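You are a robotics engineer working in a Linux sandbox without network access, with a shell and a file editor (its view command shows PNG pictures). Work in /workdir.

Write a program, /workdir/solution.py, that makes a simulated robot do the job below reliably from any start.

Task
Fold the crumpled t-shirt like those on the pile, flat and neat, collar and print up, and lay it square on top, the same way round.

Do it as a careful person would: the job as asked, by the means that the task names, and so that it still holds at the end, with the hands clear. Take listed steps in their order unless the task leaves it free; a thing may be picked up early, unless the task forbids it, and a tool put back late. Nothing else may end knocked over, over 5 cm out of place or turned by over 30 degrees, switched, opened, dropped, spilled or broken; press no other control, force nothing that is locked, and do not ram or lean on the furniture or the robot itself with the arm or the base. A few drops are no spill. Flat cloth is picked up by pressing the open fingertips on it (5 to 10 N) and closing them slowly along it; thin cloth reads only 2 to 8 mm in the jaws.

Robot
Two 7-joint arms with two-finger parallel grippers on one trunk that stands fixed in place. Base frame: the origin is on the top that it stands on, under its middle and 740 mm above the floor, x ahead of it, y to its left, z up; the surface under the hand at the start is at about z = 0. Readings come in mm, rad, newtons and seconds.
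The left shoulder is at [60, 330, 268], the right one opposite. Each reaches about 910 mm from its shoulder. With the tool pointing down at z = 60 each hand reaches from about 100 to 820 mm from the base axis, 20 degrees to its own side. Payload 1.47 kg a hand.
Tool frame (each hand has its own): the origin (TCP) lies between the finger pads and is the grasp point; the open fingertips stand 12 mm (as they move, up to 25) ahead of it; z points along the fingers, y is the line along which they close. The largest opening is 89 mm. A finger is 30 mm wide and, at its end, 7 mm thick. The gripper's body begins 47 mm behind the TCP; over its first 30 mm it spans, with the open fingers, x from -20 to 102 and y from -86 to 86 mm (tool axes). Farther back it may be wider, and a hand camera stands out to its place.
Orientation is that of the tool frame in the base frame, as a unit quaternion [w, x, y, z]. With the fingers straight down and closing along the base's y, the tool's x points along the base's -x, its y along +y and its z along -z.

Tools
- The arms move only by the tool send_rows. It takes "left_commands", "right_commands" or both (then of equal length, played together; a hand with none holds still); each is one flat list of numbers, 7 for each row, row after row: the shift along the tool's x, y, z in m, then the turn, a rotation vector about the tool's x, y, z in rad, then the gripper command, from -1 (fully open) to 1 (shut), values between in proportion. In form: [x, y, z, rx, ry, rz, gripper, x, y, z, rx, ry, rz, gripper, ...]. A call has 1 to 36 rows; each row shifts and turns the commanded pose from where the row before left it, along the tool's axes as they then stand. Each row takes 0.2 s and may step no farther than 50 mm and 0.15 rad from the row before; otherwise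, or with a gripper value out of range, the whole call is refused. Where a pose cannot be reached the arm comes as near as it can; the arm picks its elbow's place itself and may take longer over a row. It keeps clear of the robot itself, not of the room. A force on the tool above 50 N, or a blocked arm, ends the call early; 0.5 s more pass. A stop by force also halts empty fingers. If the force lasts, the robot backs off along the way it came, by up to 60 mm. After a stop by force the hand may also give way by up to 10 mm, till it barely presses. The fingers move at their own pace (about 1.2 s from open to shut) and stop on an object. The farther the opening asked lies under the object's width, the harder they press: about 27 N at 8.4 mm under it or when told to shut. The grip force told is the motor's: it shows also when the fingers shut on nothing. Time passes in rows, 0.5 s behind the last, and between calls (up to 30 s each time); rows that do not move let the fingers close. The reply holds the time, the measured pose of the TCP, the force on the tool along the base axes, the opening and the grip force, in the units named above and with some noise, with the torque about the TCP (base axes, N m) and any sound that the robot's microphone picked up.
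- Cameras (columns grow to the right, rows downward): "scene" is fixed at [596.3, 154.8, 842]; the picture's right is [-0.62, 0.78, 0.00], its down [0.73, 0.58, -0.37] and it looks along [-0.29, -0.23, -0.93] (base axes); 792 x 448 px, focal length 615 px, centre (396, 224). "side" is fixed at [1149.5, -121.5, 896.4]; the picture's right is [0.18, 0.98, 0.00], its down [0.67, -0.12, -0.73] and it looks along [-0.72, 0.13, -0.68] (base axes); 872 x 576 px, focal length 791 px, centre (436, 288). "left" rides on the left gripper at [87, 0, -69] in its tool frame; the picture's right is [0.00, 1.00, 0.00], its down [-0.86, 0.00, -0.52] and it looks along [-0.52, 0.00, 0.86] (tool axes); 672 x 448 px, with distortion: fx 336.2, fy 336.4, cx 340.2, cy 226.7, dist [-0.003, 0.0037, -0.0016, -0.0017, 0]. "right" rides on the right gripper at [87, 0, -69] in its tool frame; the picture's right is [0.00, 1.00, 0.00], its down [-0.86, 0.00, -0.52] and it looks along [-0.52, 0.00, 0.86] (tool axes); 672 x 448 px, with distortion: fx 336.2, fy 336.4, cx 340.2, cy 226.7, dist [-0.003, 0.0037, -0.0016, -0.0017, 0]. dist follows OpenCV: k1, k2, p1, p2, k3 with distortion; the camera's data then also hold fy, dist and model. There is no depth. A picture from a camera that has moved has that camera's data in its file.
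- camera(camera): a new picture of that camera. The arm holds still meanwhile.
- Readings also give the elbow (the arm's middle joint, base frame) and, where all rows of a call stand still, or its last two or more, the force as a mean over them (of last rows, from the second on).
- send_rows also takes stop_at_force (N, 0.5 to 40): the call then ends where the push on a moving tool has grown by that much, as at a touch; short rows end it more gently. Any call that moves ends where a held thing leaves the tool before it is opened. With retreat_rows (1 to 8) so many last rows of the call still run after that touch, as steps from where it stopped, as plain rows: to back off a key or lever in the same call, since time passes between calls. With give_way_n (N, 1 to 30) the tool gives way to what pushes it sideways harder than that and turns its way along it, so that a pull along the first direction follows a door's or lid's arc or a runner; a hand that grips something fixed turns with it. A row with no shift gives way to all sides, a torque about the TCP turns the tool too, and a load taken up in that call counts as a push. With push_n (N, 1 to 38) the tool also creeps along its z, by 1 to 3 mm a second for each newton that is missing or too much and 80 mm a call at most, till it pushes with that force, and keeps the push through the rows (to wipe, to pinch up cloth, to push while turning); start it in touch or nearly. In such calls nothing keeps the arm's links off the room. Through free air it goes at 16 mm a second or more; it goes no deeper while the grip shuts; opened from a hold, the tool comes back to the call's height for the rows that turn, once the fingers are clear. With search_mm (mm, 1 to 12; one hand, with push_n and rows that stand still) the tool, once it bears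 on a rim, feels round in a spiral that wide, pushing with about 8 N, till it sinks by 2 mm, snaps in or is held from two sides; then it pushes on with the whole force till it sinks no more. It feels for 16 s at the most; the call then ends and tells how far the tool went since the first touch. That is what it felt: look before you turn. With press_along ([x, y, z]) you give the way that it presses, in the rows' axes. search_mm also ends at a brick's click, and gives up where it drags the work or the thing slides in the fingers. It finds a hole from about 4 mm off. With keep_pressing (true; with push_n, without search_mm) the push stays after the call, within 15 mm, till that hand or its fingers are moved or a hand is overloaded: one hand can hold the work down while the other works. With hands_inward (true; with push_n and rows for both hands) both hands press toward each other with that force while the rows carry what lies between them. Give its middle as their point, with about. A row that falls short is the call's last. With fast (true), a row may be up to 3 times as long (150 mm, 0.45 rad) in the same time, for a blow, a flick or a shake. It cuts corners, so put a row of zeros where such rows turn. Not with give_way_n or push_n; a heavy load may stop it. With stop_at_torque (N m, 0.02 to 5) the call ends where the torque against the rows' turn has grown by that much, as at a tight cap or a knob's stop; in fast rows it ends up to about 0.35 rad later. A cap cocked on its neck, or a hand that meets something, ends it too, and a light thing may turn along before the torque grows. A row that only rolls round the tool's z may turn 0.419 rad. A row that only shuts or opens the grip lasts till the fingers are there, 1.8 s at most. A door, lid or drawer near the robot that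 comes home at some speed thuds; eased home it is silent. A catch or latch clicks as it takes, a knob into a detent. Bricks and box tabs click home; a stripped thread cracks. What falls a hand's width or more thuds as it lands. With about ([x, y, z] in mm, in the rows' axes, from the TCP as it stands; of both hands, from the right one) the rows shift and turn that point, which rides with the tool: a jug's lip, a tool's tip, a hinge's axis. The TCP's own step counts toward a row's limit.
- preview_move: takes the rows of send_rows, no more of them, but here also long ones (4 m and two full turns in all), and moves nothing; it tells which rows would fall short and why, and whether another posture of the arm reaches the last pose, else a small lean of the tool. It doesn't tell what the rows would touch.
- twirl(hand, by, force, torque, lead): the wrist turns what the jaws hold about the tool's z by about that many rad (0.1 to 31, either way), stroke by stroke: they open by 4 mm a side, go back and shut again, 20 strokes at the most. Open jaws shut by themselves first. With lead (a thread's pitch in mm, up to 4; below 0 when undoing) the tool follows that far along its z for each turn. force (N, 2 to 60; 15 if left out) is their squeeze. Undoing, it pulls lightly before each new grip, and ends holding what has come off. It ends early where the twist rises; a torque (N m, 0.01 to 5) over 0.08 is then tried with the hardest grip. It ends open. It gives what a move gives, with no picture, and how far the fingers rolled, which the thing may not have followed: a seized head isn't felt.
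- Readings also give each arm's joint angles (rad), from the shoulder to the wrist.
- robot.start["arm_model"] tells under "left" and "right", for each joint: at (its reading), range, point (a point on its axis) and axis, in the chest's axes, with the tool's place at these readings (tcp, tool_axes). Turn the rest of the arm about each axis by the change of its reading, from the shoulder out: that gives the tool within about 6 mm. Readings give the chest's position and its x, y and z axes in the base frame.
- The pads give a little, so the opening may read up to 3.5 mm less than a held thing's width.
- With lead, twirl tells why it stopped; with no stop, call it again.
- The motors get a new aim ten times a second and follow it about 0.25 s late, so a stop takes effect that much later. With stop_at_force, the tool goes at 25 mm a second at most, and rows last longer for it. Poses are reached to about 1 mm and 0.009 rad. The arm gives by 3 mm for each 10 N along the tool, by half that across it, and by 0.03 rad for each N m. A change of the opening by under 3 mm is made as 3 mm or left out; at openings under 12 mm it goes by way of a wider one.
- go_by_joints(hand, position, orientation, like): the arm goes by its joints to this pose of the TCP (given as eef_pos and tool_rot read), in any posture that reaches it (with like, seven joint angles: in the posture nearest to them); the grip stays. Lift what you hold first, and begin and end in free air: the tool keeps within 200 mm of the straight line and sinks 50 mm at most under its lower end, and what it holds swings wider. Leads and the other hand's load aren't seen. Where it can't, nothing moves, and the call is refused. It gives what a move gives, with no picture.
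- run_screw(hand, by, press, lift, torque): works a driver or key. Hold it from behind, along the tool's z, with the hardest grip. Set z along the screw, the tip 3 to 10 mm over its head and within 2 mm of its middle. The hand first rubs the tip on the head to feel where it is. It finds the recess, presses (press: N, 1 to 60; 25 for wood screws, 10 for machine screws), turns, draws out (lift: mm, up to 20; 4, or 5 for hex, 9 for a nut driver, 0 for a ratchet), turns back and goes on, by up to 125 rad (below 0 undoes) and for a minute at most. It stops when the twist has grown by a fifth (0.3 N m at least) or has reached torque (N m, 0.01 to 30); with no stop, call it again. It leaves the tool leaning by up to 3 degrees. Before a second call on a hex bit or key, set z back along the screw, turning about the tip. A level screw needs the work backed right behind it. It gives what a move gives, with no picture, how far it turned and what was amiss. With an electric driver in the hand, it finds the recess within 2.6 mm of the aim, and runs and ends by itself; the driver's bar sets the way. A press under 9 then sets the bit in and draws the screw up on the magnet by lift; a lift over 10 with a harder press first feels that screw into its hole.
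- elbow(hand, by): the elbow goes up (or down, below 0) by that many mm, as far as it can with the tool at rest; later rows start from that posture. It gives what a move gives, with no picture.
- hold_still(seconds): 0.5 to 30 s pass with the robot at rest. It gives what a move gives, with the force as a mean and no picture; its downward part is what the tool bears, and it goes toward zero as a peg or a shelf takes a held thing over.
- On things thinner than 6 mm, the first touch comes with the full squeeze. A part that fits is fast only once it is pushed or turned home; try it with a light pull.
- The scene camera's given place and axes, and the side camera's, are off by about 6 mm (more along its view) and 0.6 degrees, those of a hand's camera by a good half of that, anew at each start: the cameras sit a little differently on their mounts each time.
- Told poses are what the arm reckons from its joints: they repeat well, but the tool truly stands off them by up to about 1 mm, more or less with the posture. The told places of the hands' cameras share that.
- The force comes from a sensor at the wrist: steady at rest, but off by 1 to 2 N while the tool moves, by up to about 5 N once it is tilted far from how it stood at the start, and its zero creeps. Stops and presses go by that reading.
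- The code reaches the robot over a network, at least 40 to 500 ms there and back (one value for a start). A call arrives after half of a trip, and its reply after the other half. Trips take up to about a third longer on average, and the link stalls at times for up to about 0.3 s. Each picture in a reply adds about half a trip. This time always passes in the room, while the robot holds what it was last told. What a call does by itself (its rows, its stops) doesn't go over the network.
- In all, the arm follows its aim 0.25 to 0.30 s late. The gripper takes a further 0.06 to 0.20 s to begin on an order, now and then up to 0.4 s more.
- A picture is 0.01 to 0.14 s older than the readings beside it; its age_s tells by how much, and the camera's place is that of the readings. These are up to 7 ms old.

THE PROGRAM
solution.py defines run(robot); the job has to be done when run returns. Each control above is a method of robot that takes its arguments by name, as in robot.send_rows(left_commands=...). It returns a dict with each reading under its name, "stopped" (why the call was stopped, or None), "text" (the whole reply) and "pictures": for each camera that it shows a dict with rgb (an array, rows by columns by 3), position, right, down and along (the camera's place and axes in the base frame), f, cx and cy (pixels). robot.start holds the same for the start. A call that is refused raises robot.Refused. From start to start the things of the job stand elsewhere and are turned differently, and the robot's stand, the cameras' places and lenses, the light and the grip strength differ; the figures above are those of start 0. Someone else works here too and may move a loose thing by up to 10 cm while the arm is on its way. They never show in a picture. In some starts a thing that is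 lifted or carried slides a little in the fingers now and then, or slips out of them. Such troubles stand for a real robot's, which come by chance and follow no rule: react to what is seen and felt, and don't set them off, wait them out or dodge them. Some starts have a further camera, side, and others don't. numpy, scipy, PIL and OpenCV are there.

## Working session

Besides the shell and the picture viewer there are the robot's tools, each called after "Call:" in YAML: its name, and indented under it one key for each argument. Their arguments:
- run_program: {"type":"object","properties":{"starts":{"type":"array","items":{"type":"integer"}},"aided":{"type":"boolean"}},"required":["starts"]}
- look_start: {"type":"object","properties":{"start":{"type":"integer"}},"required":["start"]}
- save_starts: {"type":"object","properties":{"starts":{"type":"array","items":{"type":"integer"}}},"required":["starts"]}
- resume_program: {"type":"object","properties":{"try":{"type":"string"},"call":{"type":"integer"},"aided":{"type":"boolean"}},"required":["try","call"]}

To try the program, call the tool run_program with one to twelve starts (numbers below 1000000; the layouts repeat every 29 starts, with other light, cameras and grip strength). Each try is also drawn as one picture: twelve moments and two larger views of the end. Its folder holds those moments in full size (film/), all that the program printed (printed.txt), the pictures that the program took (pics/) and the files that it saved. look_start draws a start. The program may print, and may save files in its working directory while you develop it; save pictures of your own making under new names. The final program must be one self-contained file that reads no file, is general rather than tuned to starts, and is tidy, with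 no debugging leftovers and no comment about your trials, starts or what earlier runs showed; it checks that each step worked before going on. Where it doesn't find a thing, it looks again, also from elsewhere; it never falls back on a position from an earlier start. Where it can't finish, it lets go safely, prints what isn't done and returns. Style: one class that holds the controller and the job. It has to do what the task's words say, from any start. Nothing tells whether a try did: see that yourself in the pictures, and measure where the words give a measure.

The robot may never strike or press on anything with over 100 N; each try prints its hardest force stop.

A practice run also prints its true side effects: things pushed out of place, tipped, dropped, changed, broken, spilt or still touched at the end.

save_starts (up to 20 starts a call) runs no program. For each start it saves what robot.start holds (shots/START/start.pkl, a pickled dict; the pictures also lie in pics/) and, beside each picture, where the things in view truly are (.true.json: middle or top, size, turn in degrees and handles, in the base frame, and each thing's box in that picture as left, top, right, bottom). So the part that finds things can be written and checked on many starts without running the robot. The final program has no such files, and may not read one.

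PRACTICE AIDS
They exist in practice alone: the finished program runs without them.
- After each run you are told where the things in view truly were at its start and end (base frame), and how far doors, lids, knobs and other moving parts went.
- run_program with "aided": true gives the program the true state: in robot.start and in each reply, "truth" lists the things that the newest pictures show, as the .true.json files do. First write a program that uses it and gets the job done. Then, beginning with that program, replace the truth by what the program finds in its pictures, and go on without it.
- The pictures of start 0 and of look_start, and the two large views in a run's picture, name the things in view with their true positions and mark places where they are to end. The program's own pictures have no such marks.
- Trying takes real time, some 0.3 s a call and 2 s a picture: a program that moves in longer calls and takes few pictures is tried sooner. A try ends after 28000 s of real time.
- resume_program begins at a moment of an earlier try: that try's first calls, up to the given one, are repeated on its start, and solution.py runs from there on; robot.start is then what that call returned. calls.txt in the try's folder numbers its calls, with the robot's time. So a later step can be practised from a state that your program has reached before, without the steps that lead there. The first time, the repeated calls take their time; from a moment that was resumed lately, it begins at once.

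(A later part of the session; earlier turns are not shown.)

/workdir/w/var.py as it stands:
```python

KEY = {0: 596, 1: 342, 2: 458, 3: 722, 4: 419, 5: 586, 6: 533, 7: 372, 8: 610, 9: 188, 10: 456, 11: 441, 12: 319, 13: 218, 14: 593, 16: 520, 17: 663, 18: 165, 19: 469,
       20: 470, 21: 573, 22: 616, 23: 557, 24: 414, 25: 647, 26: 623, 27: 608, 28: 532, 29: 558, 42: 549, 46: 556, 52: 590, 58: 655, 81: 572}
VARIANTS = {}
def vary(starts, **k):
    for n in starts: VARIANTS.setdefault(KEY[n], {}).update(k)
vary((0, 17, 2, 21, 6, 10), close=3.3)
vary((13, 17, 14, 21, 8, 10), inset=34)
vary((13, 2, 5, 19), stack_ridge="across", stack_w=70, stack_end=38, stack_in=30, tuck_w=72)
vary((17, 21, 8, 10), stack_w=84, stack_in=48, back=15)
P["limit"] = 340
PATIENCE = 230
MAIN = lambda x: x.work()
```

View /tmp/a.png

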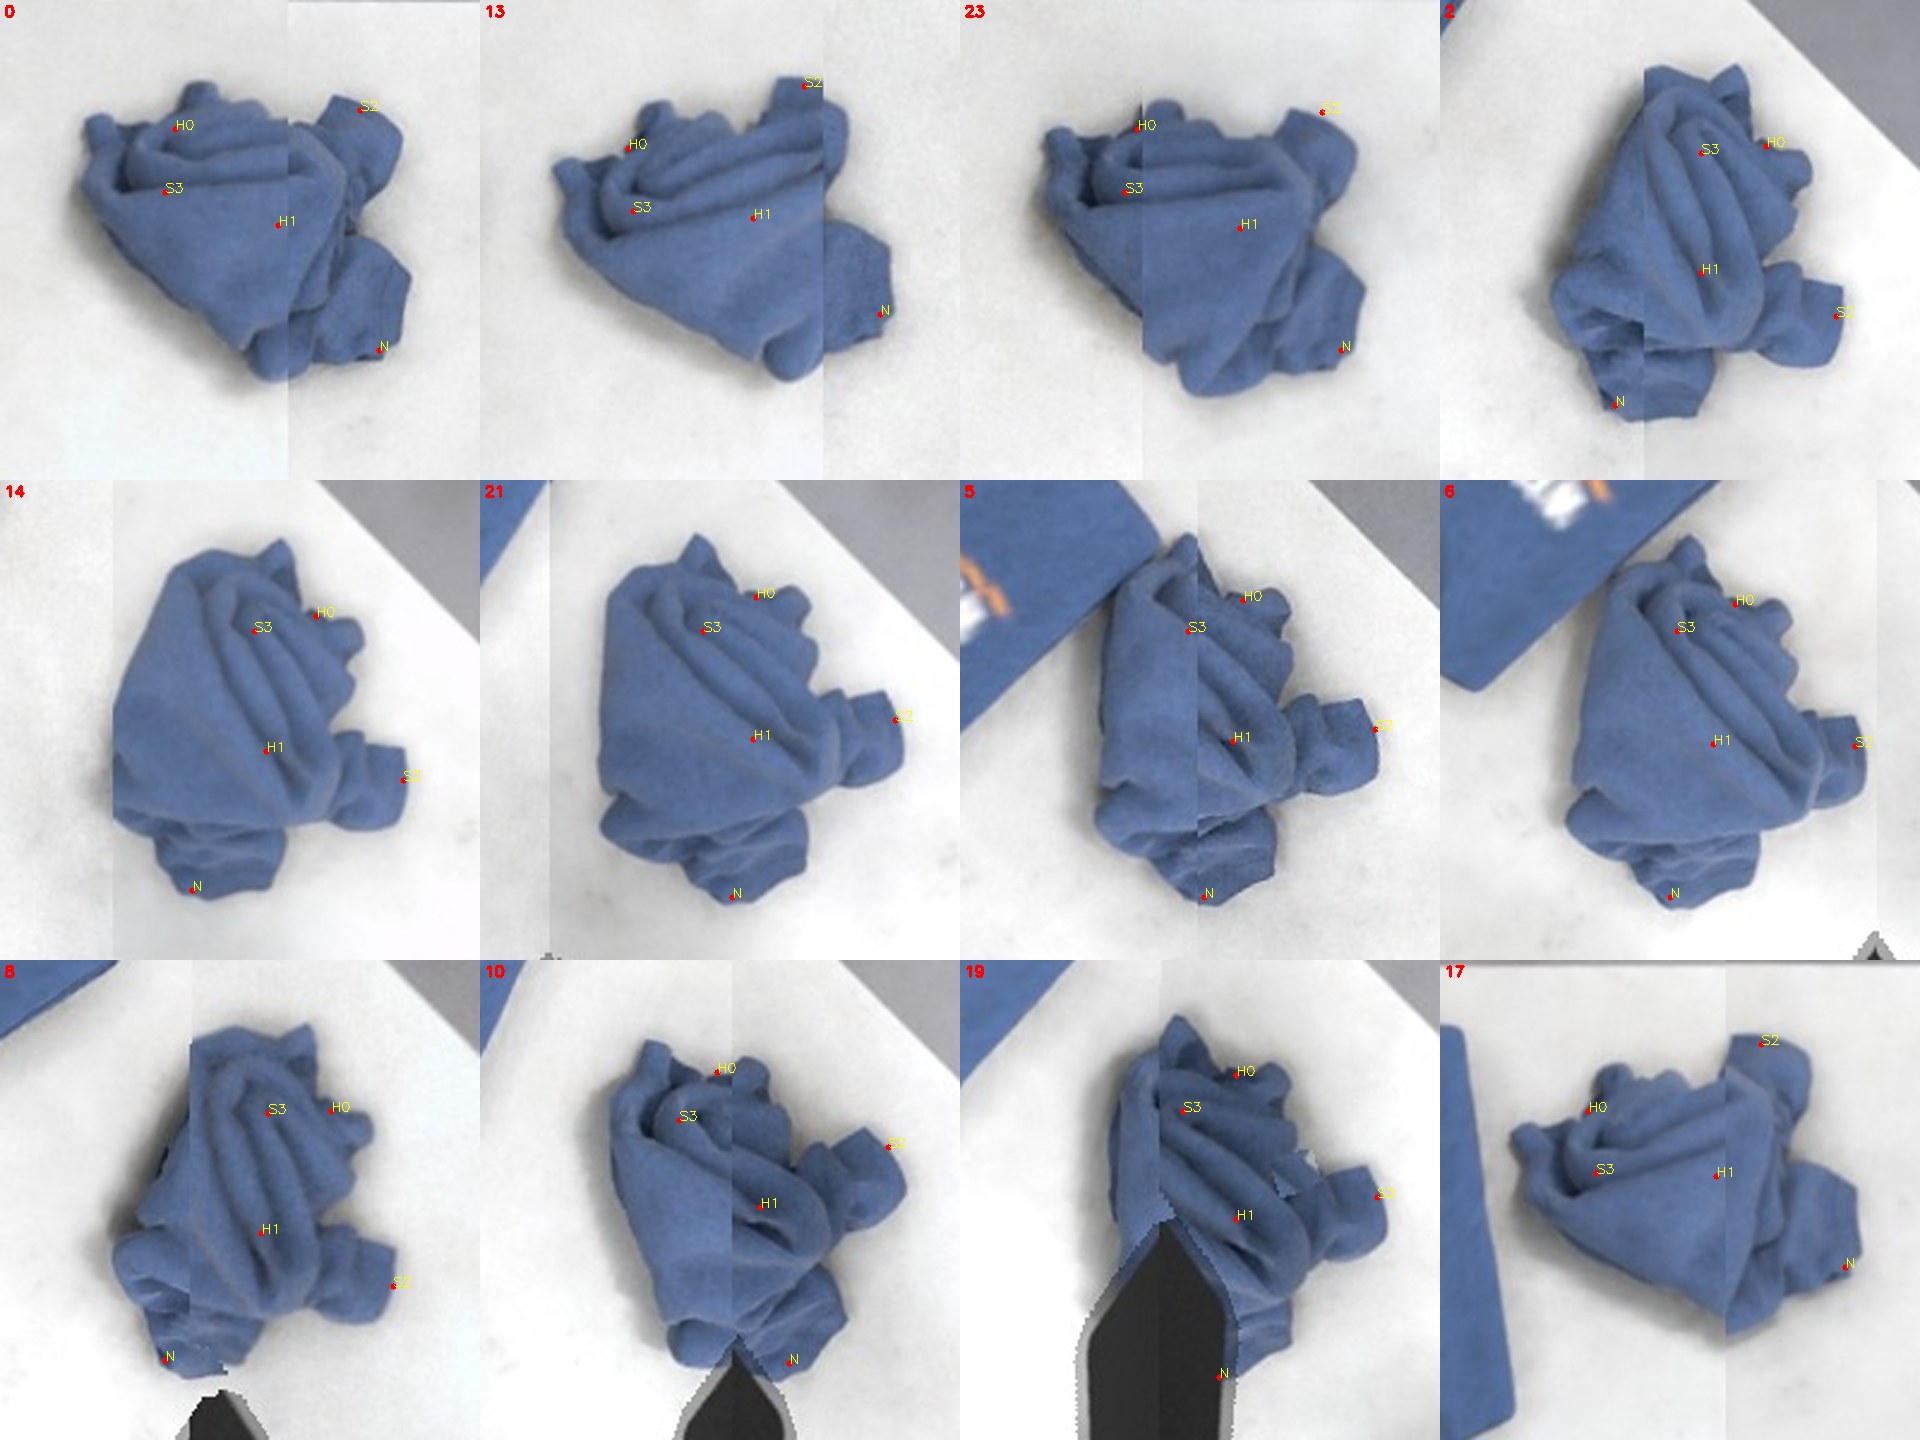

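```bash
cd /workdir/w && wc -l main.py dev.py var.py && sed -n 1,480p main.py
```

```text
  924 main.py
  146 dev.py
   13 var.py
 1083 total
"""Fold the crumpled t-shirt and lay it on the pile.

The shirt is opened by its lowest tips, laid out by its hem, halved, tucked to the pile's width and carried over.
Each of these is a pinch with both hands, a taut hang and a drape.

Places in the plane are complex numbers x + iy in mm. A frame is (origin, unit direction); a shirt's frame starts on
the orange line of its print and points to the collar. A hand's state is [x, y, z, heading, lean x, lean y]: where
its fingertips are, and how it is rolled and tilted, in degrees.
"""
import cv2
import numpy as np
from scipy import ndimage
from scipy.spatial.transform import Rotation

HANDS = ("left", "right")
UP = np.array([0.0, 0.0, 1.0])
TIP = 24.0              # fingertips ahead of the TCP
OPEN = 89.0             # widest opening
PATIENCE = 900.0        # seconds after which no new attempt is begun

# The shirt in its own frame.
COLLAR, SHOULDER, FOLD, HEM = 225.0, 187.0, -135.0, -460.0
SIDE, SLEEVE = 238.0, 365.0
HEM_SPAN, SIDE_SPAN, SLEEVE_SPAN = 485.0, 590.0, 715.0      # the most that a taut hold there measures
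CREASE = 143.0          # from the middle to where a side is turned under

# The pile in the frame of its top shirt.
PILE_MIDDLE, PILE_LENGTH, PILE_WIDTH, PILE_TOP = 40.0, 360.0, 280.0, 40.0

P = dict(close=9.9, inset=26, run=110, halve_w=42, halve_pull=3.5, tuck_w=62, tuck_pull=4.5, tuck_in=22, turn_z=255, stack_w=64, stack_in=35, stack_end=24,
         stack_f=8, stack_ridge="along", stack_pull=1.03, stack_drag=15, back=28, sweep=25, low=8, tuck_f=8)


def unit(angle):
    return np.exp(1j * np.radians(angle))


def azimuth(place):
    return np.degrees(np.angle(place))


def wrap(angle):
    return (angle + 180.0) % 360.0 - 180.0


def norm(vector):
    return np.linalg.norm(vector, axis=-1)


def flat(point):
    point = np.asarray(point, float)
    return point[..., 0] + 1j * point[..., 1]


def solid(place, z):
    return np.stack(np.broadcast_arrays(np.real(place), np.imag(place), z), -1)


def stance(place, z, heading, lean=0j):
    return np.stack(np.broadcast_arrays(np.real(place), np.imag(place), z, heading, np.real(lean), np.imag(lean)), -1)


def patch(x0, x1, y0, y1, step):
    """A grid of places."""
    return np.arange(x0, x1 + 1e-6, step)[:, None] + 1j * np.arange(y0, y1 + 1e-6, step)


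def world(frame, local):
    return frame[0] + frame[1] * local


def local(frame, place):
    return (place - frame[0]) / frame[1]


def excess(amount):
    """A cost that is nil below zero and grows ever faster above."""
    return np.maximum(amount, 0) ** 2 / 40


def other(hand):
    return HANDS[hand == "left"]


class ShirtFolder:
    """The controller and the job. A step that doesn't work raises RuntimeError."""

    def __init__(self, robot):
        self.robot = robot
        self.now = robot.start
        self.grip = dict.fromkeys(HANDS, OPEN)
        chest = np.array(robot.start["chest axes"], float).T
        models = robot.start["arm_model"]
        self.shoulder = {h: chest @ models[h]["point"][0] + robot.start["chest position"] for h in HANDS}
        self.sense = {h: np.sign(models[h]["axis"][0][2]) for h in HANDS}
        self.white, self.views = {}, []
        self.pile = None        # frame of the pile's top shirt
        self.brink = None       # frame on the table's far edge, pointing outward
        self.shirt = None       # frame in which the shirt was last laid

    def call(self, name, **arguments):
        try:
            reply = getattr(self.robot, name)(**arguments)
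        except self.robot.Refused as refusal:
            raise RuntimeError(f"{name} was refused: {refusal}") from None
        if "left_eef_pos" in reply:
            self.now = reply
        return reply

    # ------------------------------------------------------------------ the arms' geometry

    def axes(self, hand):
        w, x, y, z = self.now[hand + "_tool_rot"]
        return Rotation.from_quat([x, y, z, w])

    def tip(self, hand):
        return np.array(self.now[hand + "_eef_pos"], float) + self.axes(hand).apply(TIP * UP)

    def width(self, hand):
        return self.now[hand + "_width"]

    def holds(self, hand):
        return self.grip[hand] == 0 and self.width(hand) > 0.8

    def bearing(self, hand, place):
        return azimuth(place - flat(self.shoulder[hand]))

    def state(self, hand):
        axes, tip = self.axes(hand), self.tip(hand)
        z = axes.apply(UP)
        lean = unit(azimuth(flat(z))) * np.degrees(np.arccos(np.clip(-z[2], -1, 1)))
        heading = azimuth(flat((self.tilt(lean).inv() * axes).apply([1, 0, 0])))
        bearing = self.bearing(hand, flat(tip))
        return stance(flat(tip), tip[2], bearing + wrap(heading - bearing), lean)

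    @staticmethod
    def tilt(lean):
        return Rotation.from_rotvec(solid(-1j * lean, 0), degrees=True)

    def poses(self, states):
        """The TCP's positions and rotations."""
        roll = Rotation.from_euler("zx", np.c_[-states[:, 3], np.full(len(states), 180)], degrees=True)
        axes = self.tilt(flat(states[:, 4:])) * roll
        return states[:, :3] - axes.apply(TIP * UP), axes

    def wrist(self, hand, states):
        """Where the wrist joint and the flange are."""
        lean = flat(states[..., 4:]) * np.pi / 180
        z = solid(lean * np.sinc(abs(lean) / np.pi), -np.cos(abs(lean)))
        flange = states[..., :3] - (247 + TIP) * z
        offset = np.cross(z, solid(unit(self.bearing(hand, flat(states[..., :3] - 100 * z)) + 90), 0))
        return flange - 76 * offset / np.maximum(norm(offset), 1e-6)[..., None], flange

    def strain(self, hand, states):
        """By how many mm the wrist is outside the shell in which the arm moves freely."""
        d = self.wrist(hand, states)[0] - self.shoulder[hand]
        return (np.maximum(norm(d) - 612, 0) + np.maximum(205 - norm(d), 0)
                + np.maximum(np.minimum(150 - abs(flat(d)), 260 - d[..., 2]), 0))

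    def reachable(self, hand, states):
        """The states with as much lean added, away from the shoulder or toward it, as the reach asks."""
        states = np.array(states, float, ndmin=2)
        extra = np.arange(-35.0, 120.0)
        options = states[:, None] + stance(0j, 0, 0, extra * unit(self.bearing(hand, flat(states)))[:, None])
        return options[np.arange(len(states)), np.argmin(self.strain(hand, options) + 0.25 * abs(extra), 1)]

    def body(self, hand, states, elbow=None):
        """Centres and radii of spheres that cover the arm; the last four are the gripper."""
        tcp, axes = self.poses(states)
        wrist, flange = self.wrist(hand, states)
        shoulder = np.broadcast_to(self.shoulder[hand], wrist.shape)
        if elbow is None:
            d = wrist - shoulder
            reach = np.minimum(norm(d), 648)
            bend = np.arccos(np.clip((298 ** 2 + reach ** 2 - 351 ** 2) / (2 * 298 * reach), -1, 1))
            pitch = np.arctan2(d[:, 2], abs(flat(d))) + bend
            elbow = shoulder + 298 * solid(unit(azimuth(flat(d))) * np.cos(pitch), np.sin(pitch))
        links = ((shoulder * [1, 1, 0.1], shoulder, 4, 66), (shoulder, elbow, 5, 68), (elbow, wrist, 6, 58),
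                 (flange, flange + (tcp - flange) * 0.7, 4, 46))
        spheres = [(a + (b - a) * t, radius) for a, b, count, radius in links for t in np.linspace(0, 1, count)]
        spheres += [(tcp + axes.apply(point), 31) for point in ((0, 45, -55), (0, -45, -55), (82, 0, -72), (0, 0, 0))]
        return np.stack([centre for centre, _ in spheres], 1), np.array([radius for _, radius in spheres])

    def clearance(self, left, right):
        """The gap between the arms, and between them and the mast, for each pair of states."""
        (a, ra), (b, rb) = self.body("left", left), self.body("right", right)
        gap = (norm(a[:, :, None] - b[:, None]) - ra[:, None] - rb).min((1, 2))
        for centres, radii in ((a, ra), (b, rb)):
            gap = np.minimum(gap, (abs(flat(centres)) - radii - np.where(centres[..., 2] < 130, 55, 25)).min(1))
        return gap

    def depth(self, states, opening):
        """How far the lowest part of a tilted gripper lies under the middle of its fingertips."""
        parts = [(x, y * side, z) for side in (1, -1) for x, y, z in (
            (15, opening / 2 + 7, 0), (-15, opening / 2 + 7, 0), (102, 25, -71), (-20, 50 + 0.4 * opening, -71),
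            (20, 50 + 0.4 * opening, -71), (-46, 0, -150))]
        return -(self.poses(states)[1].as_matrix()[:, 2] @ np.transpose(parts)).min(1)

    # ------------------------------------------------------------------ motion

    def tracks(self, paths, step):
        """Cut the hands' paths through their way points into rows that they run together."""
        last = {h: self.state(h) for h in paths}
        tracks = {h: [] for h in paths}
        for k in range(max(map(len, paths.values()))):
            dense, effort = {}, 1e-6
            for h, path in paths.items():
                goal = np.array(path[min(k, len(path) - 1)], float)
                bearing = self.bearing(h, flat(goal))
                goal[3] = bearing + wrap(goal[3] - bearing)
                dense[h] = self.reachable(h, np.linspace(last[h], goal, 41))
                dense[h][0] = tracks[h][-1][-1] if k else last[h]
                last[h] = goal
                tcp, axes = self.poses(dense[h])
                turns = (axes[:-1].inv() * axes[1:]).magnitude()
                effort = np.maximum(effort, np.maximum(norm(np.diff(tcp, axis=0)) / step, turns / 0.14))
            effort = np.r_[0, np.cumsum(effort)]
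            marks = np.linspace(0, effort[-1], int(np.ceil(effort[-1])) + 1)[1:]
            for h in paths:
                tracks[h].append(np.stack([np.interp(marks, effort, column) for column in dense[h].T], 1))
        return {h: np.vstack(parts) for h, parts in tracks.items()}

    def rows(self, hand, track):
        here, turned, rows = np.array(self.now[hand + "_eef_pos"], float), self.axes(hand), []
        tcp, axes = self.poses(track)
        for k in range(len(track)):
            shift, turn = turned.inv().apply(tcp[k] - here), (turned.inv() * axes[k]).as_rotvec()
            shift, turn = shift * min(1, 49.8 / (norm(shift) + 1e-9)), turn * min(1, 0.149 / (norm(turn) + 1e-9))
            rows += [*shift / 1000, *turn, 1 - 2 * self.grip[hand] / OPEN]
            here, turned = here + turned.apply(shift), turned * Rotation.from_rotvec(turn)
        return [float(value) for value in rows]

    def move(self, paths, step=47.0, rest=0, slack=15.0, **options):
        """Run the hands through their way points, skipping rows that fall short; they must end within slack mm."""
        tracks = {h: np.vstack([t] + [t[-1]] * rest) for h, t in self.tracks(paths, step).items()}
        for _ in range(10):
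            part = {h: track[:35] for h, track in tracks.items()}
            reply = self.call("send_rows", **{h + "_commands": self.rows(h, t) for h, t in part.items()}, **options)
            for h in HANDS:
                if self.grip[h] == 0 and not self.holds(h):
                    raise RuntimeError(f"the cloth left the {h} hand")
            if reply["stopped"]:
                if "stop_at_force" in options:
                    return
                raise RuntimeError("a move was stopped: " + reply["stopped"])
            misses = np.max([norm((t - self.state(h)) * [1, 1, 1, 2, 2, 2]) for h, t in part.items()], 0)
            done = len(misses) if misses[-1] < 10 else np.argmin(misses) + 2
            if done >= len(next(iter(tracks.values()))):
                break
            tracks = {h: track[done:] for h, track in tracks.items()}
        if max(norm(self.tip(h) - track[-1, :3]) for h, track in tracks.items()) > slack:
            raise RuntimeError("a hand fell short of its goal")

    def fingers(self, hands, openings, **options):
        """Set the fingers to one opening after the other, with the hands at rest."""
        rows = [float(value) for opening in openings for value in (0, 0, 0, 0, 0, 0, 1 - 2 * opening / OPEN)]
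        self.grip.update(dict.fromkeys(hands, openings[-1]))
        self.call("send_rows", **{h + "_commands": rows for h in hands}, **options)

    def unwind(self, hand):
        """Go by the joints to a lookout in front of the shoulder, with the elbow up and the wrist unwound."""
        goal = self.upright(hand, flat(self.shoulder[hand]) + 345 * unit(-17 if hand == "left" else 17), 520, 36)
        tcp, axes = self.poses(goal[None])
        like = np.array([np.radians(goal[3]) * self.sense[hand], 0, 0, 1.7, 0, 1, 0])
        self.call("go_by_joints", hand=hand, position=tcp[0].tolist(),
                  orientation=np.roll(axes.as_quat()[0], 1).tolist(), like=like.tolist())

    def wound(self, hand):
        joints = self.now[hand + "_joint angles"]
        return abs(joints[2]) > 1.1 or abs(joints[4]) > 1.5

    def upright(self, hand, place, z, lean=0.0):
        """The state with the wrist unwound and the fingers tilted away from the shoulder."""
        bearing = self.bearing(hand, place)
        return stance(place, z, bearing, lean * unit(bearing))

    def berth(self, hand):
        """Where a hand waits."""
        return flat(self.shoulder[hand]) + 330 * unit(15 if hand == "left" else -15)

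    def pair(self):
        """The middle between the hands, the azimuth from the right to the left one and their distance."""
        left, right = flat(self.tip("left")), flat(self.tip("right"))
        return (left + right) / 2, 90 + wrap(azimuth(left - right) - 90), abs(left - right)

    def carry(self, ways, **options):
        """Move both hands as one, through (middle, azimuth, distance, z, lean); the last two may be given per hand."""
        last = [*self.pair(), np.array([self.tip(h)[2] for h in HANDS]), ways[0][4]]
        twist = {h: self.state(h)[3] - last[1] for h in HANDS}
        paths = {h: [] for h in HANDS}
        for way in ways:
            count = int(abs(way[1] - last[1]) // 18) + 1
            for t in np.linspace(0, 1, count + 1)[1:]:
                middle, angle, span, heights, leans = (a + (b - a) * t for a, b in zip(last, way))
                for h, side, z, lean in np.broadcast(HANDS, (0.5, -0.5), heights, leans):
                    place = middle + unit(angle) * span * side
                    bearing = self.bearing(h, place)
                    paths[h].append(stance(place, z, bearing + np.clip(angle + twist[h] - bearing, -155, 155), lean))
            last = way
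        self.move(paths, **options)

    # ------------------------------------------------------------------ pinching

    def stances(self, hand, place, floor, ridge, goal, turn):
        """Costs and states for pinching up a ridge of this azimuth, which is then turned and brought to the goal."""
        heading, skew, lean = (grid.ravel() for grid in np.meshgrid(
            [ridge, ridge + 180], [0, -20, 20, -40, 40], [-15, -8, 0, 10, 20, 30, 38, 45, 52]))
        bearing = self.bearing(hand, place)
        heading = bearing + wrap(heading + skew - bearing)
        states = stance(place, floor, heading, lean * unit(heading))
        roll = np.maximum(abs(heading - bearing), abs(heading + turn - self.bearing(hand, goal)))
        cost = 1.2 * abs(skew) + abs(lean) + 3 * self.strain(hand, states) + 0.1 * roll + 4 * np.maximum(roll - 150, 0)
        arrival = self.reachable(hand, stance(goal, PILE_TOP, heading + turn))
        return cost + np.maximum(self.depth(arrival, 34) - 20, 0), states

    def pinch(self, places, ridge, goals=None, opening=42.0, force=7.0, thickness=6.0):
        """Press the open fingertips on the cloth at these places and close them along it."""
        goals = goals or places
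        turn = 0.0
        if len(places) == 2:
            turn = np.diff([wrap(azimuth(p["left"] - p["right"]) - 90) for p in (places, goals)])[0]
        costs, states = {}, {}
        for h in HANDS:
            costs[h], states[h] = np.zeros(1), self.state(h)[None]
            if h in places:
                floor = PILE_TOP * (self.on_pile(places[h]) > -25)
                cost, options = self.stances(h, places[h], floor, ridge[h] if isinstance(ridge, dict) else ridge, goals[h], turn)
                if len(places) == 2:
                    cost -= 15 * (unit(options[:, 3]) / unit(azimuth(places[h] - places[other(h)]))).real
                best = np.argsort(cost)[:24]
                costs[h], states[h] = cost[best], options[best]
        i, j = np.indices((len(costs["left"]), len(costs["right"]))).reshape(2, -1)
        gap = self.clearance(states["left"][i], states["right"][j])
        k = np.argmin(costs["left"][i] + costs["right"][j] + 0.3 * np.maximum(90 - gap, 0) + 5 * np.maximum(25 - gap, 0))
        todo = {h: states[h][index[k]] for h, index in zip(HANDS, (i, j)) if h in places}
        for attempt in range(3):
            wide = min(opening + 14 * attempt, OPEN)
            self.grip.update(dict.fromkeys(todo, wide))
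            self.move({h: [state + stance(0j, thickness + self.depth(state[None], wide)[0] + rise, 0) for rise in (65, 10)]
                       for h, state in todo.items()})
            closing = [wide] * 5 + list(np.linspace(wide, 12, 1 + int((wide - 12) / P["close"]))[1:]) + [0]
            if len(todo) == 2 and all(norm(state[4:]) < 12 for state in todo.values()):
                self.fingers(todo, closing, push_n=force + attempt)
            else:
                for h in todo:
                    self.fingers([h], closing, push_n=force + attempt, press_along=self.axes(h).inv().apply(-UP).tolist())
            todo = {h: state for h, state in todo.items() if not self.holds(h)}
            if not todo:
                return
        raise RuntimeError("a pinch stays empty")

    def release(self, hands, way=0j, opening=34.0):
        """Let go, brush the pinched ridge over along way, and rise."""
        self.fingers(hands, [opening])
        self.move({h: [self.state(h) + stance(way * P["sweep"] * t, z, 0) for t, z in ((1, 2), (1.2, 90))] for h in hands}, slack=80)

    def stretch(self, limit, pull):
        """Draw the hands apart until the cloth between them is taut."""
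        middle, angle, _ = self.pair()
        self.carry([(middle, angle, limit, self.tip("left")[2], 0j)], step=25, stop_at_force=pull, slack=80)
        return self.pair()[2]

    # ------------------------------------------------------------------ seeing

    @staticmethod
    def project(picture, points):
        """Columns, rows and depths of points in a picture."""
        d = points - np.asarray(picture["position"])
        depth = np.maximum(d @ np.asarray(picture["along"]), 1e-3)
        x, y = (np.clip(d @ np.asarray(picture[axis]) / depth, -3, 3) for axis in ("right", "down"))
        k1, k2, p1, p2, k3 = picture.get("dist", (0,) * 5)
        r2 = np.minimum(x * x + y * y, 4)
        s = 1 + k1 * r2 + k2 * r2 ** 2 + k3 * r2 ** 3
        x, y = x * s + 2 * p1 * x * y + p2 * (r2 + 2 * x * x), y * s + p1 * (r2 + 2 * y * y) + 2 * p2 * x * y
        return x * picture["f"] + picture["cx"], y * picture.get("fy", picture["f"]) + picture["cy"], depth

    def study(self, hand, picture):
        """Add layers to a hand's picture: which pixels are not hidden by the robot, and which are cloth."""
        rgb = cv2.GaussianBlur(picture["rgb"].astype(np.float32), (0, 0), 0.7)
        grey = rgb.mean(2)
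        rgb /= self.white.setdefault(hand, np.median(rgb[grey >= 0.75 * np.percentile(grey, 98)], 0))
        red, blue = rgb[..., 0], rgb[..., 2]
        hidden = ((rgb.max(2) < 0.42) & (blue < 1.35 * red + 0.02)).astype(np.uint8)
        hidden[:int(0.58 * len(rgb))] = 0
        hidden = cv2.dilate(cv2.morphologyEx(hidden, cv2.MORPH_OPEN, np.ones((5, 5))), np.ones((11, 11)))
        cloth = ndimage.binary_fill_holes(ndimage.binary_opening(blue > 1.45 * red + 0.02, np.ones((2, 2))))
        robot = np.zeros_like(hidden)
        for h in HANDS:
            centres, radii = self.body(h, self.state(h)[None], np.array([self.now[h + "_elbow"]], float))
            count = len(radii) - 8 * (h == hand)
            for u, v, depth, radius in zip(*self.project(picture, centres[0, :count]), radii):
                if depth > 1.2 * radius:
                    cv2.circle(robot, (int(u), int(v)), int(1.3 * radius * picture["f"] / depth), 1, -1)
        clear = (hidden == 0) & (cloth | (robot == 0))
        layers = dict(clear=clear, cloth=2.0 * cloth - 1, orange=(red - blue > 0.12) & cloth, pale=red)
        return dict(picture, **{name: layer.astype(np.float32) for name, layer in layers.items()})

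    def view(self, hands=HANDS):
        self.views = [self.study(h, self.call("camera", camera=h)["pictures"][h]) for h in hands]

    def look(self, place, hands=HANDS, z=435.0):
        """Aim the cameras of free hands at a place and take pictures."""
        back = np.arange(100.0, 460.0, 30.0)
        states = {h: np.tile(self.state(h), (len(back), 1)) for h in HANDS}
        for h in hands:
            aim = place + (150j if h == "left" else -150j) * (len(hands) - 1) - flat(self.shoulder[h])
            out = np.clip(abs(aim) - back, 260, 620)
            lean = 31 + np.degrees(np.arctan2(abs(aim) - 100 - out, z + 125))
            states[h] = self.reachable(h, self.upright(h, flat(self.shoulder[h]) + out * unit(azimuth(aim)), z, lean))
            self.grip[h] = OPEN
        k = np.argmax(np.minimum(self.clearance(states["left"], states["right"]), 70))
        self.move({h: [states[h][k]] for h in hands}, rest=1, slack=200)
        for h in hands:
            if self.wound(h) or norm(self.tip(h) - states[h][k, :3]) > 40:
                self.unwind(h)
                self.move({h: [states[h][k]]}, rest=1, slack=200)
        self.view(hands)

    def sample(self, view, layer, places, z):
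        u, v, _ = self.project(view, solid(places, z))
        return ndimage.map_coordinates(view[layer], [v, u], order=1)

    def shade(self, layer, places, z):
        """A layer's value at these places, as a mean over the pictures that show them."""
        weights = [self.sample(view, "clear", places, z) for view in self.views]
        total = sum(w * self.sample(view, layer, places, z) for w, view in zip(weights, self.views))
        return total / np.maximum(sum(weights), 0.5)

    def cloth(self, places, height=6.0, floor=0.0, pile=False):
        """1 where cloth of this height lies, -1 where none does, and 0 where the pictures don't tell.

        The pile has the shirt's colour, so unless pile is set, what is seen against it doesn't count."""
        total, weight = 0.0, 0.0
        for view in self.views:
            value = np.minimum(*(self.sample(view, "cloth", places, floor + z) for z in (0, height)))
            known = self.sample(view, "clear", places, floor + height / 2)
            if not pile:
                eye = view["position"]
                above = places + (flat(eye) - places) * PILE_TOP / eye[2]
                known *= (np.maximum(self.on_pile(places), self.on_pile(above)) < -12) | (value < 0)
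                known *= local(self.brink, places).real < 0
            total, weight = total + value * known, weight + known
        return total / np.maximum(weight, 0.5)

    def edge(self, frame, start, way, guess, band=8.0, **options):
        """How far the cloth reaches from a local place along a local way; where that is hidden, about the guess."""
        line = patch(0, guess + 170, -band, band, 2.0)
        total = np.cumsum(self.cloth(world(frame, start + way * line), **options).mean(1))
        before_gap = np.cumsum(np.maximum.accumulate(total) - total > 4) == 0
        level = line[before_gap & (total > total[before_gap].max() - 0.6), 0].real + 1
        return float(level.mean() if np.ptp(level) < 16 else np.clip(guess, level[0], level[-1]))

    def border(self, frame, start, way, guess, offsets, **options):
        """Fit a line to an edge: its distance from start, the turn that squares the frame with it, its roughness."""
        ends = [self.edge(frame, start + 1j * way * offset, way, guess, **options) for offset in offsets]
        slope, distance = np.polyfit(offsets, ends, 1)
        return distance, unit(-np.degrees(np.arctan(slope))), np.abs(ends - distance - slope * np.array(offsets)).max()

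    def outline(self, near, radius):
        """The places that the largest piece of cloth around here covers."""
        places = near + patch(-radius, radius, -radius, radius, 3.0)
        labels, count = ndimage.label(ndimage.binary_opening(self.cloth(places) > 0.3, np.ones((3, 3))))
        if not count:
            raise RuntimeError("the shirt is not in sight")
        return places[labels == 1 + np.argmax(np.bincount(labels.ravel())[1:])]

    @staticmethod
    def corner(points, way):
        """Where to pinch the piece of cloth that reaches farthest along way, and the azimuth from its tip inward."""
        reach = (points / way).real
        tip = points[reach > reach.max() - 7]
        tip = tip[np.argmin(abs(tip - tip.mean()))]
        inward = azimuth(points[abs(points - tip) < 45].mean() - tip)
        return tip + P["inset"] * unit(inward), inward

    def prints(self, near, radius, z):
        """The frames of the prints that are seen around a place, the nearest first."""
        places = near + patch(-radius - 110, radius + 110, -radius - 110, radius + 110, 2.5)
        orange = self.shade("orange", places, z)
        labels, count = ndimage.label(ndimage.binary_dilation(orange > 0.3, iterations=5))
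```

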